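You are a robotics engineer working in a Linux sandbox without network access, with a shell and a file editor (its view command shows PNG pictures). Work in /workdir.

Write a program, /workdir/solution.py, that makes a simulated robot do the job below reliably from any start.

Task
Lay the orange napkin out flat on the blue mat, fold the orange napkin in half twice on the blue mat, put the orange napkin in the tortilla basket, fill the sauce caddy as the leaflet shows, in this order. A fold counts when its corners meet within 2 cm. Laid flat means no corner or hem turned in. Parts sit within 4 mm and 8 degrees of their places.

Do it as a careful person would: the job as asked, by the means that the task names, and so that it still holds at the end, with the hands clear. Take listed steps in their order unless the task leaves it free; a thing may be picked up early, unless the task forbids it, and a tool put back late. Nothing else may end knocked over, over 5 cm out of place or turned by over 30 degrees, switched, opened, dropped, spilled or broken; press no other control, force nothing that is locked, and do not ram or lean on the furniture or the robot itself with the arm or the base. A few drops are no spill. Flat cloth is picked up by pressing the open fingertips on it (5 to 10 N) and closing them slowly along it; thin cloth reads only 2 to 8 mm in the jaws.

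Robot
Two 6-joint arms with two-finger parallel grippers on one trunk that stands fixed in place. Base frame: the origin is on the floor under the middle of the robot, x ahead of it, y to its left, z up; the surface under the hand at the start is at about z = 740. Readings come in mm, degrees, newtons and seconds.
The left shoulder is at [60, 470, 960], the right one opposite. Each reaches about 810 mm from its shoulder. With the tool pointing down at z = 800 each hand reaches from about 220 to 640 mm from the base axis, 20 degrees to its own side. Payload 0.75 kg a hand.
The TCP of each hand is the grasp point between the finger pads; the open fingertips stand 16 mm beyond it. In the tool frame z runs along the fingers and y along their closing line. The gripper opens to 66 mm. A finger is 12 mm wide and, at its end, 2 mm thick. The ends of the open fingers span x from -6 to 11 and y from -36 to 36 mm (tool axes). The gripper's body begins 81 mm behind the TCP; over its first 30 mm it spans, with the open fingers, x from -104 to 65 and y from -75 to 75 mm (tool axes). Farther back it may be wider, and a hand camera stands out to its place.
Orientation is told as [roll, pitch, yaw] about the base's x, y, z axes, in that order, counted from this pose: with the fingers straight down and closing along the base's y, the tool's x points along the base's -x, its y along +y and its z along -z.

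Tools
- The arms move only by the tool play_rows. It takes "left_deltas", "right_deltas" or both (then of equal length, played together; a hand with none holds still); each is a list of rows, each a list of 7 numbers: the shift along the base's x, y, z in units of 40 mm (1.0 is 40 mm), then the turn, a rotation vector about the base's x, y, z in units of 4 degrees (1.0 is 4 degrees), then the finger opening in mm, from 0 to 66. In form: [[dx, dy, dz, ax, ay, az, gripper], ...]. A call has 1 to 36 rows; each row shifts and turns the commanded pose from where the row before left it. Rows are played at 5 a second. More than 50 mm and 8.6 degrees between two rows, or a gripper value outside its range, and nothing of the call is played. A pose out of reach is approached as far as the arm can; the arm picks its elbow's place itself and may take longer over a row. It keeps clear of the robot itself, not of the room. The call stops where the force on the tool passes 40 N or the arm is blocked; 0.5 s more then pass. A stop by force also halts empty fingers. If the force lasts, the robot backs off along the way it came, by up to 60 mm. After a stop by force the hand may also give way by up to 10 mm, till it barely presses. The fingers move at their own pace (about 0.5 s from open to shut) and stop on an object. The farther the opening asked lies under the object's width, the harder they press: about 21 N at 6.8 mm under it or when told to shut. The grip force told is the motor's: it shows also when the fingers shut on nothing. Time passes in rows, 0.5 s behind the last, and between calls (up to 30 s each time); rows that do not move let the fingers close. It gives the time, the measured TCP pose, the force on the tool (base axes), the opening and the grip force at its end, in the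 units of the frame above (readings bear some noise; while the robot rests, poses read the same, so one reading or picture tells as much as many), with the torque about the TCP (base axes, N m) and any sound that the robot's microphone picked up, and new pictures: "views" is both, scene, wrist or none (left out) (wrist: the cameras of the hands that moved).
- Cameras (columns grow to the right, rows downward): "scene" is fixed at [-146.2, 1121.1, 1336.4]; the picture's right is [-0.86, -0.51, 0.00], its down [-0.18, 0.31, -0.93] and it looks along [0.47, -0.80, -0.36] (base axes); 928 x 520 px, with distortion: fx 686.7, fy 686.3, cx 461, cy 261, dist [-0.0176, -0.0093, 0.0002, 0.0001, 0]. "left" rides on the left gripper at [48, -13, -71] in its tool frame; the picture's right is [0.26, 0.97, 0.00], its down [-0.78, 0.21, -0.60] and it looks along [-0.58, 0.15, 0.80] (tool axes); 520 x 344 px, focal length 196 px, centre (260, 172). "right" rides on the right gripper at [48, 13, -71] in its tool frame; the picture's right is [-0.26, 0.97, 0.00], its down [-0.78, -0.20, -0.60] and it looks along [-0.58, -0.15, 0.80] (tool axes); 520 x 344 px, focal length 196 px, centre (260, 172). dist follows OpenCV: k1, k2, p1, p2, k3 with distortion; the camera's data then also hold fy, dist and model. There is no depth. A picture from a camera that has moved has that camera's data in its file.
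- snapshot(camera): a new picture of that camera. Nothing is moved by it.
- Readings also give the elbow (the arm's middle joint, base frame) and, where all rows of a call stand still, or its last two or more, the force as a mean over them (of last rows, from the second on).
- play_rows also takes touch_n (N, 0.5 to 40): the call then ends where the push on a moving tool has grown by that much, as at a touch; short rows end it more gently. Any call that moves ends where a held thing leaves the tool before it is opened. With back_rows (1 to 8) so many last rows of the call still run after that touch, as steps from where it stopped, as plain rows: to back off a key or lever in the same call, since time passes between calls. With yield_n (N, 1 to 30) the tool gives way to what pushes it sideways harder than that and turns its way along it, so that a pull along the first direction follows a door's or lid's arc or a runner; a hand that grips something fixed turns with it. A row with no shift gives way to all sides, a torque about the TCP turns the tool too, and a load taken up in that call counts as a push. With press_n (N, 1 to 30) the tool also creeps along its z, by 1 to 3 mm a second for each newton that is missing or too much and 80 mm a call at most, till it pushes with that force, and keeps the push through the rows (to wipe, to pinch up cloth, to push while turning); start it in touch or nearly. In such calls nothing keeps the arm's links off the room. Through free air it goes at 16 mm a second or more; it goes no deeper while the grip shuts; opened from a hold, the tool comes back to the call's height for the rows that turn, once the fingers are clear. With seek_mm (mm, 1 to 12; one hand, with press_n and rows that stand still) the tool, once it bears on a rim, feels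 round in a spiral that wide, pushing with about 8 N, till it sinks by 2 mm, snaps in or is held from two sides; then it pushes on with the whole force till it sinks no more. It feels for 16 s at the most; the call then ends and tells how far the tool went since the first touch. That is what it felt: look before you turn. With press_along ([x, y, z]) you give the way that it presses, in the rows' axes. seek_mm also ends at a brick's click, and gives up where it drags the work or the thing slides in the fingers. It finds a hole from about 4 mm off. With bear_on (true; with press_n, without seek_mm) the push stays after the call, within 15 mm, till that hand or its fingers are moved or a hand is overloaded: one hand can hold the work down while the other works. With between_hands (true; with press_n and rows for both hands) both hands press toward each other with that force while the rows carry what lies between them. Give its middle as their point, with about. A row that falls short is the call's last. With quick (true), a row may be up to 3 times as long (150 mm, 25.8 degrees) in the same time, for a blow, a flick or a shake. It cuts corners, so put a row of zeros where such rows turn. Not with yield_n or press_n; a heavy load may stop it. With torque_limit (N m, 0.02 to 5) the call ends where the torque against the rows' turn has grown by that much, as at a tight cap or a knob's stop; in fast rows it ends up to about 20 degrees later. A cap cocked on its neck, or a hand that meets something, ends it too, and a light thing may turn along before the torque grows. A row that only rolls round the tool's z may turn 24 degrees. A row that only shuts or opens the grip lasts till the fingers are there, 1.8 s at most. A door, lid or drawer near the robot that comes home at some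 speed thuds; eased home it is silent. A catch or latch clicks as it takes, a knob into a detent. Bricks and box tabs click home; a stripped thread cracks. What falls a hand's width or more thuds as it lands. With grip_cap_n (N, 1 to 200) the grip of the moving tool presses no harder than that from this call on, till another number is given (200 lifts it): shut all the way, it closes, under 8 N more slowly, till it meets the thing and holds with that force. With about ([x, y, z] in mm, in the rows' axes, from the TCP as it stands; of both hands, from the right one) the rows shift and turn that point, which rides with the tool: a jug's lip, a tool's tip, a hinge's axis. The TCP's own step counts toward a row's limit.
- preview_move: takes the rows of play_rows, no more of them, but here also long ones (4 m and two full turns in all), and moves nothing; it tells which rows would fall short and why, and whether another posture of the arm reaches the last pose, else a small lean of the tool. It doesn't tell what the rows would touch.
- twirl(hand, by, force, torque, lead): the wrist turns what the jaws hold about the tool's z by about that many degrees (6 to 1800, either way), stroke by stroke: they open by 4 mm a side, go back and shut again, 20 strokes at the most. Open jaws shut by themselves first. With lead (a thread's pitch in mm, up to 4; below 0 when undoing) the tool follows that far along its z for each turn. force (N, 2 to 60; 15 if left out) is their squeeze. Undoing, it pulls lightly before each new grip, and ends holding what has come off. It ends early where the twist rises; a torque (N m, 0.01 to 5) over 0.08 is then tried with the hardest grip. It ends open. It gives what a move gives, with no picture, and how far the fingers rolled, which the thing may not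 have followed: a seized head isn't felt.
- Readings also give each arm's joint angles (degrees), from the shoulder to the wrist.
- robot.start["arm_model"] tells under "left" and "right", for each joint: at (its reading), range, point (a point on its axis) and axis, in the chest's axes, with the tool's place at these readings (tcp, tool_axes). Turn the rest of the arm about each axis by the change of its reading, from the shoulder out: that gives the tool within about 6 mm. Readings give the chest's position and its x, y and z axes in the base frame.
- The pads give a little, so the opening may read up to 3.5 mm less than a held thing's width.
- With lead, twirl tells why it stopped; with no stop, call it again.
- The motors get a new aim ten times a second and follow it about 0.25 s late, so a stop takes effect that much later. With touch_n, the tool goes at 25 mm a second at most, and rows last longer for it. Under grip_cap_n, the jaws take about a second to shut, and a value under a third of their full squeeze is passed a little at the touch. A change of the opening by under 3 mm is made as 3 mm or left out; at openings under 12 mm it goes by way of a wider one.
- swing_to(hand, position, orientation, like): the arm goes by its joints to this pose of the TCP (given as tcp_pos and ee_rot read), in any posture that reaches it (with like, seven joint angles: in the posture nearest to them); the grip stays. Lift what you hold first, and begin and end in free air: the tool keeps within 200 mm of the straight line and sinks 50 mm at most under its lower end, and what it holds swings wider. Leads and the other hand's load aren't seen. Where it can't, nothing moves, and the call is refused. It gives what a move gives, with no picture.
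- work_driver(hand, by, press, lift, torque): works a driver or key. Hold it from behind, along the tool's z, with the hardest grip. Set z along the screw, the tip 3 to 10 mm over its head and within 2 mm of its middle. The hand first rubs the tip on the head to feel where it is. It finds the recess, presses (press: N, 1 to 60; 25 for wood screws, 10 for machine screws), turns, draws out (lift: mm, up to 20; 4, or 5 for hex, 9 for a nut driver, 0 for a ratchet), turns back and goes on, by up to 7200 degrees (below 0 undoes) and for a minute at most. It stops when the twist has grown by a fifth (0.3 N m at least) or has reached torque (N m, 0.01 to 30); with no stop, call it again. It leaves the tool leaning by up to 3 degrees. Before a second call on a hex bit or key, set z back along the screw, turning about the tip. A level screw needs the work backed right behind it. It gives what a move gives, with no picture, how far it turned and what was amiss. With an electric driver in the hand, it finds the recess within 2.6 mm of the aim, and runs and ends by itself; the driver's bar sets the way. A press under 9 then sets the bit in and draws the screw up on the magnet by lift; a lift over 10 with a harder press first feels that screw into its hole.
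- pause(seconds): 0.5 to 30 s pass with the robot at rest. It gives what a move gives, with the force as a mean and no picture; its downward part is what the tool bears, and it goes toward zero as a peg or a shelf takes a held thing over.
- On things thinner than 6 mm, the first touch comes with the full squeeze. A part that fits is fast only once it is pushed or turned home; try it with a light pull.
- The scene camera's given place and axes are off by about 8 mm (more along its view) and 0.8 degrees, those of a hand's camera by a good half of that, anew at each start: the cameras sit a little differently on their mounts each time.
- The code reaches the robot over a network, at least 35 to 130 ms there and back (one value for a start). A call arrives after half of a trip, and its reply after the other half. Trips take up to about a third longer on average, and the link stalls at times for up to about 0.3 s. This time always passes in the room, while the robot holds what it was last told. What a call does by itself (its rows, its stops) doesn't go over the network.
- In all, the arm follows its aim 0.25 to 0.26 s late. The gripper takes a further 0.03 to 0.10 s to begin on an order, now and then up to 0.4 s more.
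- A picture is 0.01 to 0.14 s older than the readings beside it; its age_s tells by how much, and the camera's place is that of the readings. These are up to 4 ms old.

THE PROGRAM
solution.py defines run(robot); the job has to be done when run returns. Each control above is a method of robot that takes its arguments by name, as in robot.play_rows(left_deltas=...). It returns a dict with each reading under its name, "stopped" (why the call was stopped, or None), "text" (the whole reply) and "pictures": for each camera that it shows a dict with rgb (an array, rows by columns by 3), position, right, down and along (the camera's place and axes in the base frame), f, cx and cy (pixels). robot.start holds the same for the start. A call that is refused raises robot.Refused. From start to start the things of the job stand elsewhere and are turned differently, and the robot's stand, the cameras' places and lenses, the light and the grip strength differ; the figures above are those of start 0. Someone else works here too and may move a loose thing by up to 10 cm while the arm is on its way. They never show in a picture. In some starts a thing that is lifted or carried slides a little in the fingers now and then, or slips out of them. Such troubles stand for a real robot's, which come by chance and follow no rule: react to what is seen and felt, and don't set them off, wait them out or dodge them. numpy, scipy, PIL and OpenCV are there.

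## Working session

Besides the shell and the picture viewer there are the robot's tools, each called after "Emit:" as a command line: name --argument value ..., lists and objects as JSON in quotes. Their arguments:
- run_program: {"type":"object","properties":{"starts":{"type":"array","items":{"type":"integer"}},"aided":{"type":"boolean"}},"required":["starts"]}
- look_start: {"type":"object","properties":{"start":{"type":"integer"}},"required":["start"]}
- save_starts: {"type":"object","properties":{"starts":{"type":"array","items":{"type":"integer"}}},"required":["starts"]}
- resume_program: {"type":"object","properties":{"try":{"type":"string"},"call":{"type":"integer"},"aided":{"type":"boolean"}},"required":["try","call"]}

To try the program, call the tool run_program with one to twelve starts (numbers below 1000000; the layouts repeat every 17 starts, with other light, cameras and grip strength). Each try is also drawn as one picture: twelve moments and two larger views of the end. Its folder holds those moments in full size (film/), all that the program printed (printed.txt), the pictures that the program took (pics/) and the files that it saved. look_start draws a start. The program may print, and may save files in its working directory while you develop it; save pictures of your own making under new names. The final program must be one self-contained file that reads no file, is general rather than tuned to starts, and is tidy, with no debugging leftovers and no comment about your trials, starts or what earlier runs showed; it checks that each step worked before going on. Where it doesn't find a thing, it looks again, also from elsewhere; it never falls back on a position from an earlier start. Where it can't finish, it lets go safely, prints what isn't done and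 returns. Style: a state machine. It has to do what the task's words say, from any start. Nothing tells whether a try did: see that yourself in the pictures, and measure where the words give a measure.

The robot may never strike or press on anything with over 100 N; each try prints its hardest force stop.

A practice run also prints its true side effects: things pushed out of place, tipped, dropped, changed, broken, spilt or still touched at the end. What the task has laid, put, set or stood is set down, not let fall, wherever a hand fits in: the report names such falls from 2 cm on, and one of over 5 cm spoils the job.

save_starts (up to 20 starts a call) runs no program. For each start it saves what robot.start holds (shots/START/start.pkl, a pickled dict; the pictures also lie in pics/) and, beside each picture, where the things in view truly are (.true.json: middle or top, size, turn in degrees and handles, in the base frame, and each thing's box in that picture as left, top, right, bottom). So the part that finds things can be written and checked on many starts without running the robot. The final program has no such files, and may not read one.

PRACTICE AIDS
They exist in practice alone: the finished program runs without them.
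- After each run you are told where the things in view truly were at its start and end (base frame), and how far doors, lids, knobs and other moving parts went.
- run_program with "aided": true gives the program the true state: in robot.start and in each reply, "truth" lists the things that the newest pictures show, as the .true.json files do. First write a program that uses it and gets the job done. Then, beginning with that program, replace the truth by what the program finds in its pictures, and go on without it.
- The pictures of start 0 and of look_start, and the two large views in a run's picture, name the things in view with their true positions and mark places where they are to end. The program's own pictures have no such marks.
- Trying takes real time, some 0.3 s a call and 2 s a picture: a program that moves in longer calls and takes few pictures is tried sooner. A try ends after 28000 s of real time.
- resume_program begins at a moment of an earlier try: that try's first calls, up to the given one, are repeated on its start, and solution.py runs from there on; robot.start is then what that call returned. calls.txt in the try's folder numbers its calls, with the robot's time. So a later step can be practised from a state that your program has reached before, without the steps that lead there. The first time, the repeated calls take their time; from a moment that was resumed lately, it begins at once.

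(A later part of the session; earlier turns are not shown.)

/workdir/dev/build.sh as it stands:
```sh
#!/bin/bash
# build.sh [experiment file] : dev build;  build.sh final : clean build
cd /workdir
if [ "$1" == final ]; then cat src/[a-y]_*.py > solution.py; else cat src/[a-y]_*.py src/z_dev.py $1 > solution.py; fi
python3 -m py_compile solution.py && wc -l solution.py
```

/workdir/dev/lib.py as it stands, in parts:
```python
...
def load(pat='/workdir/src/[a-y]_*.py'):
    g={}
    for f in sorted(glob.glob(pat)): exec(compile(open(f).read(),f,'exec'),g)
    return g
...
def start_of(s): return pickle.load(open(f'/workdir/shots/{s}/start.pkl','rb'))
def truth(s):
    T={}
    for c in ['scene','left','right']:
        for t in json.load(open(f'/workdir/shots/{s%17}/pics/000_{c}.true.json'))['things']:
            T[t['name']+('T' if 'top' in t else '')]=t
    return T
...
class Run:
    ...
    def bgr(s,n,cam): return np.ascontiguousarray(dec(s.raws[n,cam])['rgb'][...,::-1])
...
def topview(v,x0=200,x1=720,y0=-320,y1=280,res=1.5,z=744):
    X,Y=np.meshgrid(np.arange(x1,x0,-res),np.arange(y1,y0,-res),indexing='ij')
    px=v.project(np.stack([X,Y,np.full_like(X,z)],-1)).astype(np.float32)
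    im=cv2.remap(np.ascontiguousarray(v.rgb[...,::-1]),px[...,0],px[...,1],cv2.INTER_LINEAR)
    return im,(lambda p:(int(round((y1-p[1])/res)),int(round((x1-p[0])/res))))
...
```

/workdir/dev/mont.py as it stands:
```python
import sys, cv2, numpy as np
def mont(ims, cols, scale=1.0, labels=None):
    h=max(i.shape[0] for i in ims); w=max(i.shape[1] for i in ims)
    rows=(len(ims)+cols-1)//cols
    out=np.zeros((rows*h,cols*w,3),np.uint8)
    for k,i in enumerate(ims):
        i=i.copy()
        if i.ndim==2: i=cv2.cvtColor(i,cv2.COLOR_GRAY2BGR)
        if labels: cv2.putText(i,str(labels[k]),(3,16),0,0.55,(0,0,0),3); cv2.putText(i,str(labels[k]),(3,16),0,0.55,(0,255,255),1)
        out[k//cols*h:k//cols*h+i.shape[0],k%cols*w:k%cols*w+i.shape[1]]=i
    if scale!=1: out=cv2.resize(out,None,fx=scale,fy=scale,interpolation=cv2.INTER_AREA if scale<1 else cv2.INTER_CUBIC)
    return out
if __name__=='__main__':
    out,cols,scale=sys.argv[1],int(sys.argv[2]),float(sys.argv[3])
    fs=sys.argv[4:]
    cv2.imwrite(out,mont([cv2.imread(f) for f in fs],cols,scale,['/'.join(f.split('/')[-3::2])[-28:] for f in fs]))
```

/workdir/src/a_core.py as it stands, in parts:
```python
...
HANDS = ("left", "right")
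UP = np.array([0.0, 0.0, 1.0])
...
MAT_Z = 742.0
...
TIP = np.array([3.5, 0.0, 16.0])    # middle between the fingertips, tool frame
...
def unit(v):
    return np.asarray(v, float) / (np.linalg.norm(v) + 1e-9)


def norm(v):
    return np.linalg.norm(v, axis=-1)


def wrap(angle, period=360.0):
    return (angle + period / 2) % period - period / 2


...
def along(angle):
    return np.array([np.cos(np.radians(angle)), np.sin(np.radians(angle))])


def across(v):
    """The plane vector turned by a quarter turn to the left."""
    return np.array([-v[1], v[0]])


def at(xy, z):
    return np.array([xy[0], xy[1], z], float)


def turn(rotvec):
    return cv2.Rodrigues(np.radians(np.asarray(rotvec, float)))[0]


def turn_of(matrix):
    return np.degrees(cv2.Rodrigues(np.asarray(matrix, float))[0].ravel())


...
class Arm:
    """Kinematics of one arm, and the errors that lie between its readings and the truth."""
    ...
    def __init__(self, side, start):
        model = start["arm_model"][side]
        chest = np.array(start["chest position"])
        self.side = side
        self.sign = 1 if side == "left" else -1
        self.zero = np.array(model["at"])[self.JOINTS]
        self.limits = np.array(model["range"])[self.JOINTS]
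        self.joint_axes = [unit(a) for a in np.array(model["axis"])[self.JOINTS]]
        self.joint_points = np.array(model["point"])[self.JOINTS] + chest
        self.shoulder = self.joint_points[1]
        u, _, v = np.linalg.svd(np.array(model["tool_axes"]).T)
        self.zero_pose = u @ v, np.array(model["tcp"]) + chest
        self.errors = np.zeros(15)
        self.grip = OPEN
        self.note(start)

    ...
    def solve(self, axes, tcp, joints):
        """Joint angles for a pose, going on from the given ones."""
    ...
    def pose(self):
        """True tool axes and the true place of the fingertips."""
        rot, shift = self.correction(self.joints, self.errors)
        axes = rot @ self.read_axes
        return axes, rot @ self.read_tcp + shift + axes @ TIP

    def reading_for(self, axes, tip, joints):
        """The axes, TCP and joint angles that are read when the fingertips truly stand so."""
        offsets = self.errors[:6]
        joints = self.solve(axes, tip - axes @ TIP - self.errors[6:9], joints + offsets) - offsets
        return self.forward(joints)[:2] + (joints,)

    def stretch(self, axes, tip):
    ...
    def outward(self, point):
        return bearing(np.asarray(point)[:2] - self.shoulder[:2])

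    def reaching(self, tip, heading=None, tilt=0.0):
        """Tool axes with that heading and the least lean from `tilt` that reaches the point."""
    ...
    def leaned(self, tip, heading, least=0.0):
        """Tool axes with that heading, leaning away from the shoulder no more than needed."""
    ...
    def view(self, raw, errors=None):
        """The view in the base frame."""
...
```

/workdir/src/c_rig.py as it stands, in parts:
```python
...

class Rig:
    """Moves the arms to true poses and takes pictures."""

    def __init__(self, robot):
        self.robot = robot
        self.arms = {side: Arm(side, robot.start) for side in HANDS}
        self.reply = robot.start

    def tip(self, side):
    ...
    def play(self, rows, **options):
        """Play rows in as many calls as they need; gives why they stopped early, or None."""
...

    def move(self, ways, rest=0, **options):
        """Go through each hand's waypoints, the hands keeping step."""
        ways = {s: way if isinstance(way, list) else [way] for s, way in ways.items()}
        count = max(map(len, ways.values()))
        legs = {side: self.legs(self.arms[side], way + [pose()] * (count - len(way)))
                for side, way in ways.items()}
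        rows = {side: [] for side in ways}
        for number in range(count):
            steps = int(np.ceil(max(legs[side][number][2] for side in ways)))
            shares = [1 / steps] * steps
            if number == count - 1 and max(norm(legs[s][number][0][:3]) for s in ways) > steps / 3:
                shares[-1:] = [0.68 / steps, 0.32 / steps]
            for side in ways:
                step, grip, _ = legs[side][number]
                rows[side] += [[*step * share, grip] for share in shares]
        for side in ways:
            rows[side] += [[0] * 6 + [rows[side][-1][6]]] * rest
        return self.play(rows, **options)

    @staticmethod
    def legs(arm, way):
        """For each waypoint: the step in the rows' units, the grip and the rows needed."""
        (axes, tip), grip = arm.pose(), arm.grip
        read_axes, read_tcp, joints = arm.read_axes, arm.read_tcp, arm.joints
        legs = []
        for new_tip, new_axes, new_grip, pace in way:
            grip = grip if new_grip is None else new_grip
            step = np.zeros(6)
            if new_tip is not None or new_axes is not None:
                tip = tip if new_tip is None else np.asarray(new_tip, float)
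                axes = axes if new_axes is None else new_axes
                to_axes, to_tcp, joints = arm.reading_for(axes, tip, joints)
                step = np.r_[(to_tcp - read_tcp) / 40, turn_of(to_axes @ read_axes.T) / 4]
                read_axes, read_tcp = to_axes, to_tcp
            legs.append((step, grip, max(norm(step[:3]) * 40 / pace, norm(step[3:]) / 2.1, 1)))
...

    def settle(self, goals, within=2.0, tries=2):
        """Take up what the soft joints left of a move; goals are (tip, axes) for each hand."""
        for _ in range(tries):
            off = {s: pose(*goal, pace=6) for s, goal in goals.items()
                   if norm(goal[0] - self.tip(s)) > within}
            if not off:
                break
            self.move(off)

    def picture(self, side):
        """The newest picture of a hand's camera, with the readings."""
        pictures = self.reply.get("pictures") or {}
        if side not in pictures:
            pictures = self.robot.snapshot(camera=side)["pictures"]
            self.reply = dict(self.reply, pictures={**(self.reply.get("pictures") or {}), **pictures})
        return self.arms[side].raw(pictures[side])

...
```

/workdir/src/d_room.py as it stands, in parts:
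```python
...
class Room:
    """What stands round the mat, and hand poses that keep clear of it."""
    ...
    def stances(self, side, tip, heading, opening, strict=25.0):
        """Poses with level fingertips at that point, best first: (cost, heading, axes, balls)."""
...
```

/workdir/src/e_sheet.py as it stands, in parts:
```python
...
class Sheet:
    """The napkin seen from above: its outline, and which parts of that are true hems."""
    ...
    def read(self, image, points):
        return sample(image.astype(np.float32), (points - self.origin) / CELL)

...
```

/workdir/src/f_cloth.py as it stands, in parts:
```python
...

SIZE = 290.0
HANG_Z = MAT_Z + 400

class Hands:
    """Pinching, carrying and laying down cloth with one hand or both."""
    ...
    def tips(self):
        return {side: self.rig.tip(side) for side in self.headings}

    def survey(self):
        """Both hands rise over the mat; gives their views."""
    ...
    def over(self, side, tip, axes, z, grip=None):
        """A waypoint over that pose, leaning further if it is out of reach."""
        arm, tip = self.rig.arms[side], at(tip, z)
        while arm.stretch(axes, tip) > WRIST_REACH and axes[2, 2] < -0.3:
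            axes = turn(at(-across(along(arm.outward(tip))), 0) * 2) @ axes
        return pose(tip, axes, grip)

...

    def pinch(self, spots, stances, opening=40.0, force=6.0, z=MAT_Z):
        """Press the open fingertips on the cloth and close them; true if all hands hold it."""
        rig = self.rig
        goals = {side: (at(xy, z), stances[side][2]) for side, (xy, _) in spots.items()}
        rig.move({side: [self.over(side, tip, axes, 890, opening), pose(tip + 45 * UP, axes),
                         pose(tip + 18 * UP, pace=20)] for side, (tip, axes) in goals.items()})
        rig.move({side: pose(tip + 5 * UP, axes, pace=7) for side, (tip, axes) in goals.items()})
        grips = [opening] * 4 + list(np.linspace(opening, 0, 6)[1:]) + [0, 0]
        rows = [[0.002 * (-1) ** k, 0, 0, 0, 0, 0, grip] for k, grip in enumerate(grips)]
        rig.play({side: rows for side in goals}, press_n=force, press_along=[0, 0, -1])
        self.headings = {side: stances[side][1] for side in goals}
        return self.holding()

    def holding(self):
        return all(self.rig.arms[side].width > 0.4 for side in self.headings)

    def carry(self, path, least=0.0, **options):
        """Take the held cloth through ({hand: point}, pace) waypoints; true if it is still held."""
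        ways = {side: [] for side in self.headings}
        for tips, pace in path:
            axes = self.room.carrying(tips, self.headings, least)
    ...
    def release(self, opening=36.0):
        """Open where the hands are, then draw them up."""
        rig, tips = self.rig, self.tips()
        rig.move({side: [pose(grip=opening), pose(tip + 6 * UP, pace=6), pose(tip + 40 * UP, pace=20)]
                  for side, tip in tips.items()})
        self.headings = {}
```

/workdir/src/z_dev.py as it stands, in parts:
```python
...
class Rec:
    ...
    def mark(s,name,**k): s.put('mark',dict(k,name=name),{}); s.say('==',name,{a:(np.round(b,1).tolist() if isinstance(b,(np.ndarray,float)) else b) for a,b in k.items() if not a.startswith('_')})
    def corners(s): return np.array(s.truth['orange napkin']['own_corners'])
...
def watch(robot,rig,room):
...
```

View /workdir/tmp/a.png

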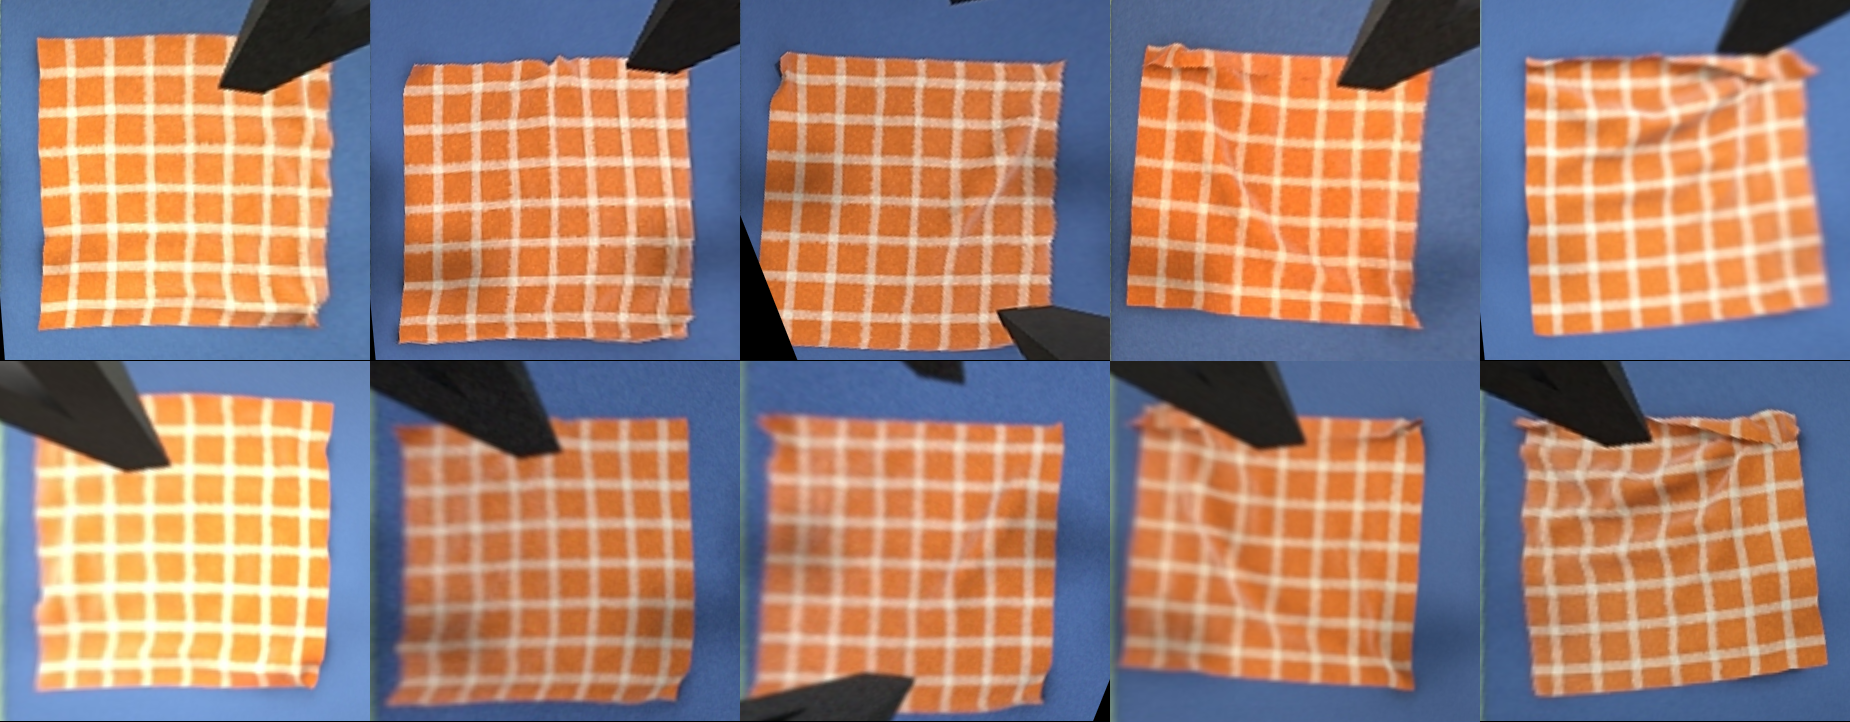

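```bash
cd /workdir; python3 - <<'E'
s=open('src/c_rig.py').read()
a=s.index('    def move(self'); b=s.index('    def settle(')
s=s[:a]+'''    def move(self, ways, rest=0, **options):
        """Go through each hand's waypoints, the hands keeping step."""
        ways = {s: way if isinstance(way, list) else [way] for s, way in ways.items()}
        count = max(map(len, ways.values()))
        legs = {side: self.legs(self.arms[side], way + [pose()] * (count - len(way)))
                for side, way in ways.items()}
        rows = {side: [] for side in ways}
        for number in range(count):
            steps = int(np.ceil(max(legs[side][number].rows for side in ways)))
            shares = np.linspace(0, 1, steps + 1)
            if number == count - 1 and max(norm(legs[s][number].shift) for s in ways) > 13 * steps:
                shares = np.insert(shares, -1, 1 - 0.32 / steps)
            for side in ways:
                rows[side] += legs[side][number].played(shares)
        for side in ways:
            rows[side] += [[0] * 6 + [rows[side][-1][6]]] * rest
        return self.play(rows, **options)

    @staticmethod
    def legs(arm, way):
        (axes, tip), grip = arm.pose(), arm.grip
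        here, legs = (arm.read_axes, arm.read_tcp, arm.joints), []
        for new_tip, new_axes, new_grip, pace in way:
            grip = grip if new_grip is None else new_grip
            there = here
            if new_tip is not None or new_axes is not None:
                tip = tip if new_tip is None else np.asarray(new_tip, float)
                axes = axes if new_axes is None else new_axes
                there = arm.reading_for(axes, tip, here[2])
            legs.append(Leg(here, there, grip, pace))
            here = there
        return legs

'''+s[b:]
s=s.replace('''class Rig:''','''class Leg:
    """A straight move between two readings; the wrist rolls the way that its range allows."""

    def __init__(self, here, there, grip, pace):
        self.start, self.shift, self.grip = here[0], there[1] - here[1], grip
        self.roll = np.array([0, 0, ROLL_SIGN * (there[2][5] - here[2][5])])
        self.swing = turn_of(there[0] @ turn(-self.roll) @ here[0].T)
        turning = max(norm(turn_of(self.axes(u + 0.01) @ self.axes(u).T)) for u in (0, 0.5, 1))
        self.rows = max(norm(self.shift) / pace, 100 * turning / 8.4, 1)

    def axes(self, share):
        return turn(self.swing * share) @ self.start @ turn(self.roll * share)

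    def played(self, shares):
        return [[*self.shift * (b - a) / 40, *turn_of(self.axes(b) @ self.axes(a).T) / 4, self.grip]
                for a, b in zip(shares, shares[1:])]


class Rig:''')
open('src/c_rig.py','w').write(s)
s=open('src/a_core.py').read()
s=s.replace('''        joints = self.solve(axes, tip - axes @ TIP - self.errors[6:9], joints + offsets) - offsets
''','''        joints = self.solve(axes, tip - axes @ TIP - self.errors[6:9], joints + offsets) - offsets
        joints[5] = np.clip(wrap(joints[5]), -172, 172)
''')
open('src/a_core.py','w').write(s)
E
python3 - <<'E'
exec(open('/workdir/dev/lib.py').read())
st=start_of(0)
for h in HANDS:
    a=Arm(h,st); print(a.joint_axes[5]@a.zero_pose[0][:,2])
# drift in outward frame
for s in (0,3,5,6,7,8,9,11):
    r=Run(f'005_start{s}'); out=[]
    for n,name,k,q in r.L:
        if 'press_n' in k:
            for h in HANDS:
                if h+'_deltas' in k:
                    d=(r.poses[n][h][1]-r.poses[n-1][h][1])[:2]; o=along(r.arms[h].outward(r.poses[n][h][1])); hd=unit(-r.poses[n][h][0][:2,0])
                    out.append('%d,%d'%(round(d@o),round(d@across(o))))
    print(s,' '.join(out))
E
```

```text
-0.999999660913869
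0.9999996582146807
0 3,0 5,4 3,2 1,1 4,-5 1,-1 4,-1 2,-1 3,1
3 3,0 3,0 5,2 0,0 1,1 3,0 2,3 0,1
5 4,-3 3,2 5,2 4,-1 6,-9 5,0 4,0 -1,0 3,-1
6 2,1 5,-1 5,1 3,2 6,3 7,-5 4,1 1,0 1,0
7 7,1 4,3 4,2 4,3 2,-3 4,6 5,-1 3,3 6,0
8 3,-3 4,4 3,-2 5,2 5,1 5,0 2,-1 0,1 1,0
9 3,0 4,-5 3,1 4,-1 1,-1 3,-1 4,0 1,2 6,-2
11 7,-2 -1,0 -1,-3 2,-3 3,2 4,-3 4,2 5,-4 4,0
```

```bash
cd /workdir; python3 - <<'E'
s=open('src/c_rig.py').read()
s=s.replace('def __init__(self, here, there, grip, pace):','def __init__(self, arm, here, there, grip, pace):').replace('ROLL_SIGN','arm.roll_sign').replace('Leg(here, there','Leg(arm, here, there')
open('src/c_rig.py','w').write(s)
s=open('src/a_core.py').read()
s=s.replace('''        self.errors = np.zeros(15)
''','''        self.roll_sign = np.sign(self.joint_axes[5] @ self.zero_pose[0][:, 2])
        self.errors = np.zeros(15)
''')
open('src/a_core.py','w').write(s)
s=open('src/f_cloth.py').read()
s=s.replace('SIZE = 290.0','SIZE = 300.0')
a=s.index('    def pinch('); b=s.index('    def holding(')
s=s[:a]+'''    def pinch(self, spots, stances, opening=40.0, force=6.0, z=MAT_Z):
        """Press the open fingertips on the cloth and close them; true if all hands hold it."""
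        rig = self.rig
        goals = {side: (at(xy - CREEP * along(rig.arms[side].outward(xy)), z), stances[side][2])
                 for side, (xy, _) in spots.items()}
        rig.move({side: [self.over(side, tip, axes, 890, opening), pose(tip + 45 * UP, axes),
                         pose(tip + 18 * UP, pace=20)] for side, (tip, axes) in goals.items()})
        rig.move({side: pose(tip + 5 * UP, axes, pace=7) for side, (tip, axes) in goals.items()})
        grips = [opening] * 4 + list(np.linspace(opening, 0, 6)[1:]) + [0, 0]
        for _ in range(3):
            rows = [[0.008 * (-1) ** k, 0, 0, 0, 0, 0, grip] for k, grip in enumerate(grips)]
            stopped = rig.play({side: rows for side in goals}, press_n=force, press_along=[0, 0, -1])
            widest = max(rig.arms[side].width for side in goals)
            if not stopped or widest < 8:
                break
            grips = [widest] + list(np.arange(widest - 8, 0, -8)) + [0, 0, 0]
        self.headings = {side: stances[side][1] for side in goals}
        return self.holding()

'''+s[b:]
s=s.replace('HANG_Z = MAT_Z + 400','CREEP = 3.5    # a hand slides so far outward as it starts to press')
open('src/f_cloth.py','w').write(s)
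E
cat >> src/z_dev.py <<'E'
def resume(robot,src):
    "rig and room for a resumed try, with the calibration of the earlier one"
    import glob
    L=[]; f=open(glob.glob(f'/workdir/runs/{src}')[0]+'/log.pkl','rb')
    while True:
        try: L.append(pickle.load(f))
        except Exception: break
    cal=[k for n,name,k,r in L if name=='mark' and '_arms' in k][-1]
    st=dict(L[0][3]); st.update({k:v for k,v in robot.start.items() if k!='arm_model'}); robot.start=st
    robot=Rec(robot)
    for t in L[0][3].get('truth',[]): robot.truth.setdefault(t['name']+('T' if 'top' in t else ''),t)
    rig=Rig(robot)
    for h in HANDS: rig.arms[h].errors=cal['_arms'][h]; rig.arms[h].grip=rig.arms[h].width if rig.arms[h].width>10 else 0
    robot.mark('cal',mat=cal['mat'],_arms=cal['_arms'])
    room=Room(rig.arms,cal['mat']); watch(robot,rig,room)
    for k,t in robot.truth.items():
        if 'bottle' in k or 'shaker' in k: room.posts[k]=(*t['centre'][:2],18,t['foot_top_z'][1])
    robot.run=int(re.search(r'/(\d+)_start',os.getcwd()).group(1))
    return robot,rig,room,Hands(rig,room)
E
cat > dev/e3.py <<'E'
def look(robot,H):
    V=H.survey(); sh=Sheet(V,H.room.mat); robot.mark('look',area=sh.area/SIZE**2*100); return sh
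def report(robot,name):
    c=robot.corners(); D=norm(c[:,None]-c[None]); print(name,c.astype(int).tolist(),'pairs',np.sort(D[np.triu_indices(4,1)]).round().tolist(),robot.truth['orange napkin']['lies_open'])
def quad(sh):
    "corners near-left, near-right, far-right, far-left"
    return np.array([sh.outline[(sh.outline@d).argmax()] for d in ([-1,1],[-1,-1],[1,-1],[1,1])])
def run(robot):
    robot,rig,room,H=resume(robot,'005_start8'); v=robot.run-6; print('variant',v)
    sh=Sheet([rig.view(s) for s in HANDS],room.mat); robot.mark('look'); Q=quad(sh); print(Q.round())
    way=-1 if v==4 else 1
    src=dict(zip(HANDS,Q[[0,1]] if way>0 else Q[[3,2]])); dst=dict(zip(HANDS,Q[[3,2]] if way>0 else Q[[0,1]]))
    w=30; tilt=36 if v in(1,3) else 0
    spots={};st={};off={}
    for s,a in rig.arms.items():
        off[s]=np.array([way*7,-a.sign*20.]) if v!=2 else np.array([19,-a.sign*19.])
        h=0 if v!=2 else -45*a.sign
        xy=src[s]+off[s]; spots[s]=(xy,h); st[s]=(0,h,a.reaching(at(xy,742),h,tilt))
    print('held',H.pinch(spots,st,w)); T=H.tips(); print({s:(T[s][:2]-spots[s][0]).round(1) for s in HANDS})
    goal={s:dst[s]+(T[s][:2]-src[s])*[-1,1] for s in HANDS}
    ways={s:[] for s in HANDS}
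    for u,z,pace in((.06,25,20),(.3,85,30),(.55,100,30),(.85,45,30),(1,8 if v!=4 else 14,15)):
        for s,a in rig.arms.items():
            p=at(T[s][:2]+(goal[s]-T[s][:2])*u,742+z); h=st[s][1]+(90*a.sign*min(u*1.2,1) if v==2 else 0)
            ax=a.leaned(p,h) if v==2 else a.reaching(p,h,tilt*(1-u) if v!=4 else 10+40*u)
            ways[s].append(pose(p,ax,pace=pace))
    rig.move(ways); rig.settle({s:ways[s][-1][:2] for s in HANDS},tries=1); print('w',[a.width for a in rig.arms.values()])
    for s in HANDS: rig.picture(s)
    robot.mark('down'); report(robot,'down')
    if v==3:
        rig.move({s:[pose(grip=7),pose(rig.tip(s)+[30*way,0,0],pace=10),pose(rig.tip(s)+[35*way,0,30],grip=30,pace=20)] for s in HANDS}); H.headings={}
    else: H.release(30)
    look(robot,H); report(robot,'end')
E
dev/build.sh dev/e3.py
```

```text
926 solution.py
```

Emit:
resume_program --try "005_start8" --call 39 --aided true

```text
start 8: the program ran to its end; ended at 128 s after 9 calls; force stops 0; side effects: none; picture: runs/006_start8/film.png
truly, at the start (base frame, mm): orange napkin middle [626.0, 364.0, 756.0], its own corners [[557.0, 454.0, 742.0], [585.0, 319.0, 742.0], [622.0, 336.0, 773.0], [665.0, 454.0, 741.0]], 30% lying open; blue mat top [435.0, -25.0, 742.0], turned -90.0 degrees; tortilla basket top [368.0, 312.0, 745.0], turned -91.0 degrees; sauce caddy middle [560.0, -482.0, 770.0], turned -28.0 degrees; red sauce bottle middle [383.0, -451.0, 801.0], turned -119.0 degrees; green sauce bottle middle [457.0, -310.0, 801.0], turned 29.0 degrees; yellow sauce bottle middle [313.0, -526.0, 801.0], turned 104.0 degrees; salt shaker middle [339.0, -305.0, 774.0], turned -1.0 degrees; pepper shaker middle [377.0, -372.0, 774.0], turned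 -42.0 degrees; chili shaker middle [278.0, -416.0, 774.0], turned 71.0 degrees; tortilla basket middle [368.0, 312.0, 757.0], turned -91.0 degrees
truly, at the end (base frame, mm): orange napkin middle [530.0, -10.0, 746.0], its own corners [[574.0, 139.0, 744.0], [559.0, 125.0, 746.0], [555.0, -137.0, 758.0], [570.0, -158.0, 743.0]], 43% lying open; blue mat top [435.0, -25.0, 742.0], turned -90.0 degrees; tortilla basket top [368.0, 312.0, 745.0], turned -91.0 degrees; sauce caddy middle [560.0, -482.0, 770.0], turned -28.0 degrees; red sauce bottle middle [383.0, -451.0, 801.0], turned -119.0 degrees; green sauce bottle middle [457.0, -310.0, 801.0], turned 29.0 degrees; yellow sauce bottle middle [313.0, -526.0, 801.0], turned 104.0 degrees; salt shaker middle [339.0, -305.0, 774.0], turned -1.0 degrees; pepper shaker middle [377.0, -372.0, 774.0], turned -42.0 degrees; chili shaker middle [278.0, -416.0, 774.0], turned 71.0 degrees; tortilla basket middle [368.0, 312.0, 757.0], turned -91.0 degrees
variant 0
[[ 288.  141.]
 [ 291. -136.]
 [ 575. -153.]
 [ 579.  142.]]
held True
{'left': array([-3.1, -1.3]), 'right': array([-0.4, -1.3])}
w [1.8, 1.8]
down [[575, 138, 748], [564, 113, 744], [548, -121, 754], [570, -158, 743]] pairs [28.0, 44.0, 235.0, 260.0, 271.0, 296.0] 0.41
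end [[574, 139, 744], [559, 125, 746], [555, -137, 758], [570, -158, 743]] pairs [21.0, 30.0, 262.0, 277.0, 283.0, 297.0] 0.43
```

```bash
cd /workdir; ls runs | tail -3; cat runs/006*/dev.txt | cut -c1-230
```

```text
005_start8
005_start9
006_start8
== cal {'mat': [434.4, -23.0, -0.1]}
== look {}
1 play_ w6 t 112.6   l [302 120 779] [ 2 -1 -4] F[ 1 -1  2] w30.0 r [ 303 -120  780] [-1 -2  3] F[ 0 -1  2] w29.8 C [[574,139,750],[285,137,743],[291,-138,754],[573,-157,743]] 0.95 
2 play_ w5 t 113.8   l [298 119 761] [ 1 -1 -4] F[ 0 -2  2] w30.0 r [ 301 -115  762] [ 0 -2  3] F[1 1 1] w29.8 C [[574,139,750],[285,137,743],[286,-135,751],[573,-157,743]] 0.95 
3 play_ w16 t 116.7 {'press_n': 6.0, 'press_along': [0, 0, -1]} stopped in row 8 (right hand): the held thing left the tool; the commanded pose is now the measured one l [298 116 758] [ 0 -1 -5] F[-2  0  1] w5.6 r [ 301 -115  759]
4 play_ w26 t 120.9   l [570 108 762] [  0 -12  -5] F[ 3 -4  2] w1.6 r [ 563 -120  763] [ 0 -9  4] F[-8 -4  1] w1.8 C [[575,138,748],[563,110,743],[546,-119,755],[570,-158,743]] 0.41 
5 play_ w8 t 122.0   l [571 110 762] [  1 -12  -5] F[-6 -1  1] w1.8 r [ 565 -122  763] [ 0 -9  4] F[-2  5  1] w1.8 C [[575,138,748],[564,113,744],[548,-121,754],[570,-158,743]] 0.41 
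6 snaps w1 t None {'camera': 'left'}  C [[575,138,748],[564,113,744],[548,-121,754],[570,-158,743]] 0.41 
7 snaps w1 t None {'camera': 'right'}  C [[575,138,748],[564,113,744],[548,-121,754],[570,-158,743]] 0.41 
== down {}
8 play_ w13 t 124.1   l [576 129 780] [  3 -11  -3] F[ 0 -1 -3] w29.8 r [ 575 -146  786] [-2 -8  1] F[-1  0 -2] w29.8 C [[574,139,744],[559,125,746],[555,-137,758],[570,-158,743]] 0.43 
9 play_ w6 t 128.5   l [ 390  133 1054] [  -2   -5 -102] F[ 7 -4  2] w65.8 r [ 383 -178 1052] [  2  -5 101] F[4 4 2] w65.8 C [[574,139,744],[559,125,746],[555,-137,758],[570,-158,743]] 0.43 
== look {'area': 43.9}
```

```bash
cd /workdir; cat > dev/fv.py <<'E'
exec(open('/workdir/dev/lib.py').read())
ims=[];lab=[]
for d in sys.argv[1:]:
    r=Run(d+'_start*')
    for n in r.at('down'):
        for h in HANDS:
            ks=[k for k in r.raws if k[1]==h and n-2<=k[0]<=n]
            ims.append(r.bgr(*ks[-1])[20:320,80:440] if ks else np.zeros((300,360,3),np.uint8)); lab.append(d)
        m=[x for x in r.at('look') if x>n][0]
        for h in HANDS:
            c=r.corners[m].mean(0)
            im,f=topview(r.view(m,h),x0=r.mat[0]-190,x1=r.mat[0]+190,y0=r.mat[1]-200,y1=r.mat[1]+220,res=1.2)
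            for p in r.corners[m]: cv2.circle(im,f(p),3,(0,0,0),1)
            ims.append(im); lab.append('')
cv2.imwrite('tmp/a.png',mont(ims,4,1,lab))
E
python3 dev/fv.py 006
```

```text
(no output)
```

View /workdir/tmp/a.png

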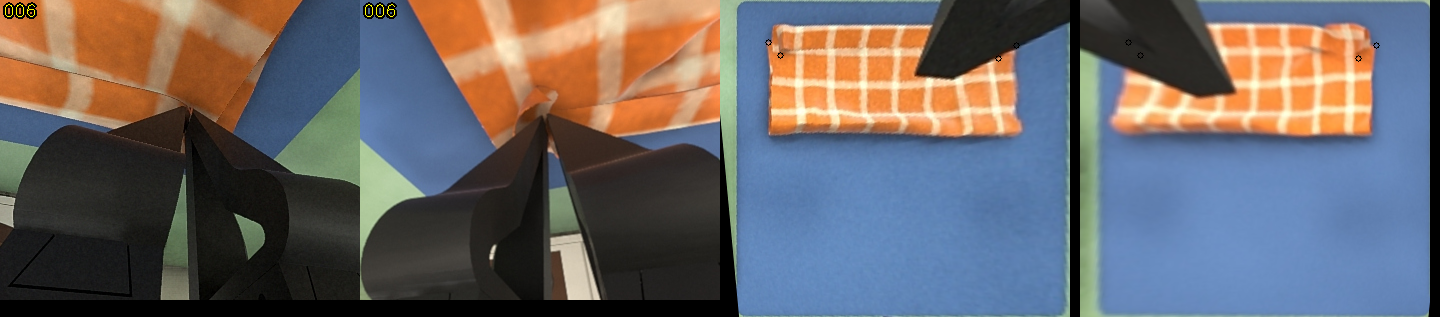

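```bash
cd /workdir; python3 - <<'E'
s=open('dev/e3.py').read()
s=s[:s.index('def run(')]+'''
VAR={7:dict(way=1,h=0,w=30,off=(7,20),t0=40,t1=0,z=28,short=14),
8:dict(way=-1,h=0,w=30,off=(7,20),t0=0,t1=65,z=28,short=14),
9:dict(way=1,h=-90,w=20,off=(13,10),t0=0,t1=0,z=12,short=0),
10:dict(way=1,h=-90,w=32,off=(9,10),t0=0,t1=0,z=12,short=0),
11:dict(way=1,h=-45,w=30,off=(17,17),t0=30,t1=0,z=20,short=8,yaw=90)}
def run(robot):
    robot,rig,room,H=resume(robot,'005_start8'); P=VAR[robot.run]; print(P)
    sh=Sheet([rig.view(s) for s in HANDS],room.mat); robot.mark('look'); Q=quad(sh)
    way=P['way']
    src=dict(zip(HANDS,Q[[0,1]] if way>0 else Q[[3,2]])); dst=dict(zip(HANDS,Q[[3,2]] if way>0 else Q[[0,1]]))
    spots={};st={}
    for s,a in rig.arms.items():
        h=P['h']*a.sign; xy=src[s]+np.array([way,-a.sign])*P['off']; spots[s]=(xy,h); st[s]=(0,h,a.reaching(at(xy,742),h,P['t0']))
    print('held',H.pinch(spots,st,P['w'])); T=H.tips(); print({s:(T[s][:2]-spots[s][0]).round(1) for s in HANDS})
    for s in HANDS: rig.picture(s)
    goal={s:dst[s]+(T[s][:2]-src[s])*[-1,1]-[way*P['short'],0] for s in HANDS}
    over=norm(goal['left']-goal['right'])-norm(T['left']-T['right'])
    for s,a in rig.arms.items(): goal[s][1]-=a.sign*over/2
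    ways={s:[] for s in HANDS}
    for u,z,pace in((.06,25,20),(.3,85,30),(.55,100,30),(.85,55,30),(1,P['z'],15)):
        for s,a in rig.arms.items():
            p=at(T[s][:2]+(goal[s]-T[s][:2])*u,742+z); h=st[s][1]+P.get('yaw',0)*a.sign*min(u*1.2,1); t=P['t0']+(P['t1']-P['t0'])*min(u*1.6,1)
            ways[s].append(pose(p,a.leaned(p,h,max(t,0) if 'yaw' not in P else 0) if P['h'] else a.reaching(p,h,t),pace=pace))
    rig.move(ways); rig.settle({s:ways[s][-1][:2] for s in HANDS},tries=1); print('w',[a.width for a in rig.arms.values()])
    for s in HANDS: rig.picture(s)
    robot.mark('down'); report(robot,'down')
    H.release(40)
    look(robot,H); report(robot,'end')
'''
open('dev/e3.py','w').write(s)
E
dev/build.sh dev/e3.py
```

```text
929 solution.py
```

Emit:
resume_program --try "005_start8" --call 39 --aided true

```text
start 8: the program ran to its end; ended at 128 s after 11 calls; force stops 0; side effects: none; picture: runs/007_start8/film.png
truly, at the start (base frame, mm): orange napkin middle [626.0, 364.0, 756.0], its own corners [[557.0, 454.0, 742.0], [585.0, 319.0, 742.0], [622.0, 336.0, 773.0], [665.0, 454.0, 741.0]], 30% lying open; blue mat top [435.0, -25.0, 742.0], turned -90.0 degrees; tortilla basket top [368.0, 312.0, 745.0], turned -91.0 degrees; sauce caddy middle [560.0, -482.0, 770.0], turned -28.0 degrees; red sauce bottle middle [383.0, -451.0, 801.0], turned -119.0 degrees; green sauce bottle middle [457.0, -310.0, 801.0], turned 29.0 degrees; yellow sauce bottle middle [313.0, -526.0, 801.0], turned 104.0 degrees; salt shaker middle [339.0, -305.0, 774.0], turned -1.0 degrees; pepper shaker middle [377.0, -372.0, 774.0], turned -42.0 degrees; chili shaker middle [278.0, -416.0, 774.0], turned 71.0 degrees; tortilla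 basket middle [368.0, 312.0, 757.0], turned -91.0 degrees
truly, at the end (base frame, mm): orange napkin middle [489.0, 6.0, 747.0], its own corners [[571.0, 141.0, 750.0], [558.0, 131.0, 763.0], [345.0, -24.0, 755.0], [569.0, -155.0, 743.0]], 56% lying open; blue mat top [435.0, -25.0, 742.0], turned -90.0 degrees; tortilla basket top [368.0, 312.0, 745.0], turned -91.0 degrees; sauce caddy middle [560.0, -482.0, 770.0], turned -28.0 degrees; red sauce bottle middle [383.0, -451.0, 801.0], turned -119.0 degrees; green sauce bottle middle [457.0, -310.0, 801.0], turned 29.0 degrees; yellow sauce bottle middle [313.0, -526.0, 801.0], turned 104.0 degrees; salt shaker middle [339.0, -305.0, 774.0], turned -1.0 degrees; pepper shaker middle [377.0, -372.0, 774.0], turned -42.0 degrees; chili shaker middle [278.0, -416.0, 774.0], turned 71.0 degrees; tortilla basket middle [368.0, 312.0, 757.0], turned -91.0 degrees
{'way': 1, 'h': 0, 'w': 30, 'off': (7, 20), 't0': 40, 't1': 0, 'z': 28, 'short': 14}
held True
{'left': array([-2. , -0.1]), 'right': array([ 1.4, -0.4])}
w [1.6, 0.0]
down [[571, 141, 751], [552, 117, 759], [344, -24, 755], [569, -155, 743]] pairs [32.0, 251.0, 261.0, 273.0, 281.0, 296.0] 0.56
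end [[571, 141, 750], [558, 131, 763], [345, -24, 755], [569, -155, 743]] pairs [21.0, 260.0, 264.0, 280.0, 287.0, 296.0] 0.56
```

Emit:
resume_program --try "005_start8" --call 39 --aided true

```text
start 8: the program ran to its end; ended at 128 s after 11 calls; force stops 0; side effects: none; picture: runs/008_start8/film.png
truly, at the start (base frame, mm): orange napkin middle [626.0, 364.0, 756.0], its own corners [[557.0, 454.0, 742.0], [585.0, 319.0, 742.0], [622.0, 336.0, 773.0], [665.0, 454.0, 741.0]], 30% lying open; blue mat top [435.0, -25.0, 742.0], turned -90.0 degrees; tortilla basket top [368.0, 312.0, 745.0], turned -91.0 degrees; sauce caddy middle [560.0, -482.0, 770.0], turned -28.0 degrees; red sauce bottle middle [383.0, -451.0, 801.0], turned -119.0 degrees; green sauce bottle middle [457.0, -310.0, 801.0], turned 29.0 degrees; yellow sauce bottle middle [313.0, -526.0, 801.0], turned 104.0 degrees; salt shaker middle [339.0, -305.0, 774.0], turned -1.0 degrees; pepper shaker middle [377.0, -372.0, 774.0], turned -42.0 degrees; chili shaker middle [278.0, -416.0, 774.0], turned 71.0 degrees; tortilla basket middle [368.0, 312.0, 757.0], turned -91.0 degrees
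truly, at the end (base frame, mm): orange napkin middle [362.0, -8.0, 747.0], its own corners [[350.0, 131.0, 765.0], [287.0, 138.0, 743.0], [292.0, -139.0, 754.0], [364.0, -142.0, 745.0]], 46% lying open; blue mat top [435.0, -25.0, 742.0], turned -90.0 degrees; tortilla basket top [368.0, 312.0, 745.0], turned -91.0 degrees; sauce caddy middle [560.0, -482.0, 770.0], turned -28.0 degrees; red sauce bottle middle [383.0, -451.0, 801.0], turned -119.0 degrees; green sauce bottle middle [457.0, -310.0, 801.0], turned 29.0 degrees; yellow sauce bottle middle [313.0, -526.0, 801.0], turned 104.0 degrees; salt shaker middle [339.0, -305.0, 774.0], turned -1.0 degrees; pepper shaker middle [377.0, -372.0, 774.0], turned -42.0 degrees; chili shaker middle [278.0, -416.0, 774.0], turned 71.0 degrees; tortilla basket middle [368.0, 312.0, 757.0], turned -91.0 degrees
{'way': -1, 'h': 0, 'w': 30, 'off': (7, 20), 't0': 0, 't1': 65, 'z': 28, 'short': 14}
held True
{'left': array([-3.5, -7.6]), 'right': array([-0.9,  7.4])}
w [2.0, 2.1]
down [[352, 119, 805], [287, 138, 743], [292, -139, 754], [364, -126, 799]] pairs [86.0, 92.0, 245.0, 270.0, 277.0, 281.0] 0.45
end [[350, 131, 765], [287, 138, 743], [292, -139, 754], [364, -142, 745]] pairs [67.0, 73.0, 274.0, 276.0, 277.0, 290.0] 0.46
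```

Emit:
resume_program --try "005_start8" --call 39 --aided true

```text
start 8: the program ran to its end; ended at 127 s after 11 calls; force stops 0; side effects: none; picture: runs/009_start8/film.png
truly, at the start (base frame, mm): orange napkin middle [626.0, 364.0, 756.0], its own corners [[557.0, 454.0, 742.0], [585.0, 319.0, 742.0], [622.0, 336.0, 773.0], [665.0, 454.0, 741.0]], 30% lying open; blue mat top [435.0, -25.0, 742.0], turned -90.0 degrees; tortilla basket top [368.0, 312.0, 745.0], turned -91.0 degrees; sauce caddy middle [560.0, -482.0, 770.0], turned -28.0 degrees; red sauce bottle middle [383.0, -451.0, 801.0], turned -119.0 degrees; green sauce bottle middle [457.0, -310.0, 801.0], turned 29.0 degrees; yellow sauce bottle middle [313.0, -526.0, 801.0], turned 104.0 degrees; salt shaker middle [339.0, -305.0, 774.0], turned -1.0 degrees; pepper shaker middle [377.0, -372.0, 774.0], turned -42.0 degrees; chili shaker middle [278.0, -416.0, 774.0], turned 71.0 degrees; tortilla basket middle [368.0, 312.0, 757.0], turned -91.0 degrees
truly, at the end (base frame, mm): orange napkin middle [430.0, -10.0, 744.0], its own corners [[576.0, 136.0, 748.0], [284.0, 136.0, 743.0], [282.0, -147.0, 749.0], [556.0, -159.0, 743.0]], 94% lying open; blue mat top [435.0, -25.0, 742.0], turned -90.0 degrees; tortilla basket top [368.0, 312.0, 745.0], turned -91.0 degrees; sauce caddy middle [560.0, -482.0, 770.0], turned -28.0 degrees; red sauce bottle middle [383.0, -451.0, 801.0], turned -119.0 degrees; green sauce bottle middle [457.0, -310.0, 801.0], turned 29.0 degrees; yellow sauce bottle middle [313.0, -526.0, 801.0], turned 104.0 degrees; salt shaker middle [339.0, -305.0, 774.0], turned -1.0 degrees; pepper shaker middle [377.0, -372.0, 774.0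], turned -42.0 degrees; chili shaker middle [278.0, -416.0, 774.0], turned 71.0 degrees; tortilla basket middle [368.0, 312.0, 757.0], turned -91.0 degrees
{'way': 1, 'h': -90, 'w': 20, 'off': (13, 10), 't0': 0, 't1': 0, 'z': 12, 'short': 0}
held False
{'left': array([-2.7,  3.6]), 'right': array([-2.6, -4.3])}
w [0.0, 0.0]
down [[575, 139, 748], [284, 136, 743], [282, -147, 749], [573, -157, 743]] pairs [283.0, 291.0, 291.0, 296.0, 409.0, 412.0] 0.96
end [[576, 136, 748], [284, 136, 743], [282, -147, 749], [556, -159, 743]] pairs [274.0, 283.0, 292.0, 296.0, 401.0, 408.0] 0.94
```

Emit:
resume_program --try "005_start8" --call 39 --aided true

```text
start 8: the program ran to its end; ended at 128 s after 11 calls; force stops 0; side effects: none; picture: runs/010_start8/film.png
truly, at the start (base frame, mm): orange napkin middle [626.0, 364.0, 756.0], its own corners [[557.0, 454.0, 742.0], [585.0, 319.0, 742.0], [622.0, 336.0, 773.0], [665.0, 454.0, 741.0]], 30% lying open; blue mat top [435.0, -25.0, 742.0], turned -90.0 degrees; tortilla basket top [368.0, 312.0, 745.0], turned -91.0 degrees; sauce caddy middle [560.0, -482.0, 770.0], turned -28.0 degrees; red sauce bottle middle [383.0, -451.0, 801.0], turned -119.0 degrees; green sauce bottle middle [457.0, -310.0, 801.0], turned 29.0 degrees; yellow sauce bottle middle [313.0, -526.0, 801.0], turned 104.0 degrees; salt shaker middle [339.0, -305.0, 774.0], turned -1.0 degrees; pepper shaker middle [377.0, -372.0, 774.0], turned -42.0 degrees; chili shaker middle [278.0, -416.0, 774.0], turned 71.0 degrees; tortilla basket middle [368.0, 312.0, 757.0], turned -91.0 degrees
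truly, at the end (base frame, mm): orange napkin middle [511.0, -11.0, 746.0], its own corners [[571.0, 139.0, 744.0], [575.0, 126.0, 757.0], [579.0, -153.0, 760.0], [566.0, -158.0, 743.0]], 46% lying open; blue mat top [435.0, -25.0, 742.0], turned -90.0 degrees; tortilla basket top [368.0, 312.0, 745.0], turned -91.0 degrees; sauce caddy middle [560.0, -482.0, 770.0], turned -28.0 degrees; red sauce bottle middle [383.0, -451.0, 801.0], turned -119.0 degrees; green sauce bottle middle [457.0, -310.0, 801.0], turned 29.0 degrees; yellow sauce bottle middle [313.0, -526.0, 801.0], turned 104.0 degrees; salt shaker middle [339.0, -305.0, 774.0], turned -1.0 degrees; pepper shaker middle [377.0, -372.0, 774.0], turned -42.0 degrees; chili shaker middle [278.0, -416.0, 774.0], turned 71.0 degrees; tortilla basket middle [368.0, 312.0, 757.0], turned -91.0 degrees
{'way': 1, 'h': -90, 'w': 32, 'off': (9, 10), 't0': 0, 't1': 0, 'z': 12, 'short': 0}
held True
{'left': array([0.1, 3.3]), 'right': array([-2.4, -4.4])}
w [1.4, 1.5]
down [[572, 139, 745], [573, 127, 746], [569, -152, 755], [566, -158, 743]] pairs [12.0, 14.0, 279.0, 285.0, 291.0, 297.0] 0.45
end [[571, 139, 744], [575, 126, 757], [579, -153, 760], [566, -158, 743]] pairs [19.0, 22.0, 279.0, 284.0, 293.0, 297.0] 0.46
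```

Emit:
resume_program --try "005_start8" --call 39 --aided true

```text
start 8: the program ran to its end; ended at 136 s after 12 calls; force stops 0; side effects: none; picture: runs/011_start8/film.png
truly, at the start (base frame, mm): orange napkin middle [626.0, 364.0, 756.0], its own corners [[557.0, 454.0, 742.0], [585.0, 319.0, 742.0], [622.0, 336.0, 773.0], [665.0, 454.0, 741.0]], 30% lying open; blue mat top [435.0, -25.0, 742.0], turned -90.0 degrees; tortilla basket top [368.0, 312.0, 745.0], turned -91.0 degrees; sauce caddy middle [560.0, -482.0, 770.0], turned -28.0 degrees; red sauce bottle middle [383.0, -451.0, 801.0], turned -119.0 degrees; green sauce bottle middle [457.0, -310.0, 801.0], turned 29.0 degrees; yellow sauce bottle middle [313.0, -526.0, 801.0], turned 104.0 degrees; salt shaker middle [339.0, -305.0, 774.0], turned -1.0 degrees; pepper shaker middle [377.0, -372.0, 774.0], turned -42.0 degrees; chili shaker middle [278.0, -416.0, 774.0], turned 71.0 degrees; tortilla basket middle [368.0, 312.0, 757.0], turned -91.0 degrees
truly, at the end (base frame, mm): orange napkin middle [533.0, -20.0, 751.0], its own corners [[571.0, 125.0, 766.0], [552.0, 108.0, 765.0], [523.0, -130.0, 769.0], [575.0, -157.0, 743.0]], 30% lying open; blue mat top [435.0, -25.0, 742.0], turned -90.0 degrees; tortilla basket top [368.0, 312.0, 745.0], turned -91.0 degrees; sauce caddy middle [560.0, -482.0, 770.0], turned -28.0 degrees; red sauce bottle middle [383.0, -451.0, 801.0], turned -119.0 degrees; green sauce bottle middle [457.0, -310.0, 801.0], turned 29.0 degrees; yellow sauce bottle middle [313.0, -526.0, 801.0], turned 104.0 degrees; salt shaker middle [339.0, -305.0, 774.0], turned -1.0 degrees; pepper shaker middle [377.0, -372.0, 774.0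], turned -42.0 degrees; chili shaker middle [278.0, -416.0, 774.0], turned 71.0 degrees; tortilla basket middle [368.0, 312.0, 757.0], turned -91.0 degrees
{'way': 1, 'h': -45, 'w': 30, 'off': (17, 17), 't0': 30, 't1': 0, 'z': 20, 'short': 8, 'yaw': 90}
held True
{'left': array([-4.7, -2.1]), 'right': array([ 0.6, -1.9])}
w [0.8, 1.8]
down [[574, 107, 763], [539, 99, 759], [530, -120, 774], [575, -157, 743]] pairs [36.0, 66.0, 220.0, 231.0, 259.0, 265.0] 0.3
end [[571, 125, 766], [552, 108, 765], [523, -130, 769], [575, -157, 743]] pairs [26.0, 64.0, 240.0, 259.0, 267.0, 283.0] 0.3
```

```bash
cd /workdir; python3 dev/fv.py 007 008 009 010 011
```

```text
(no output)
```

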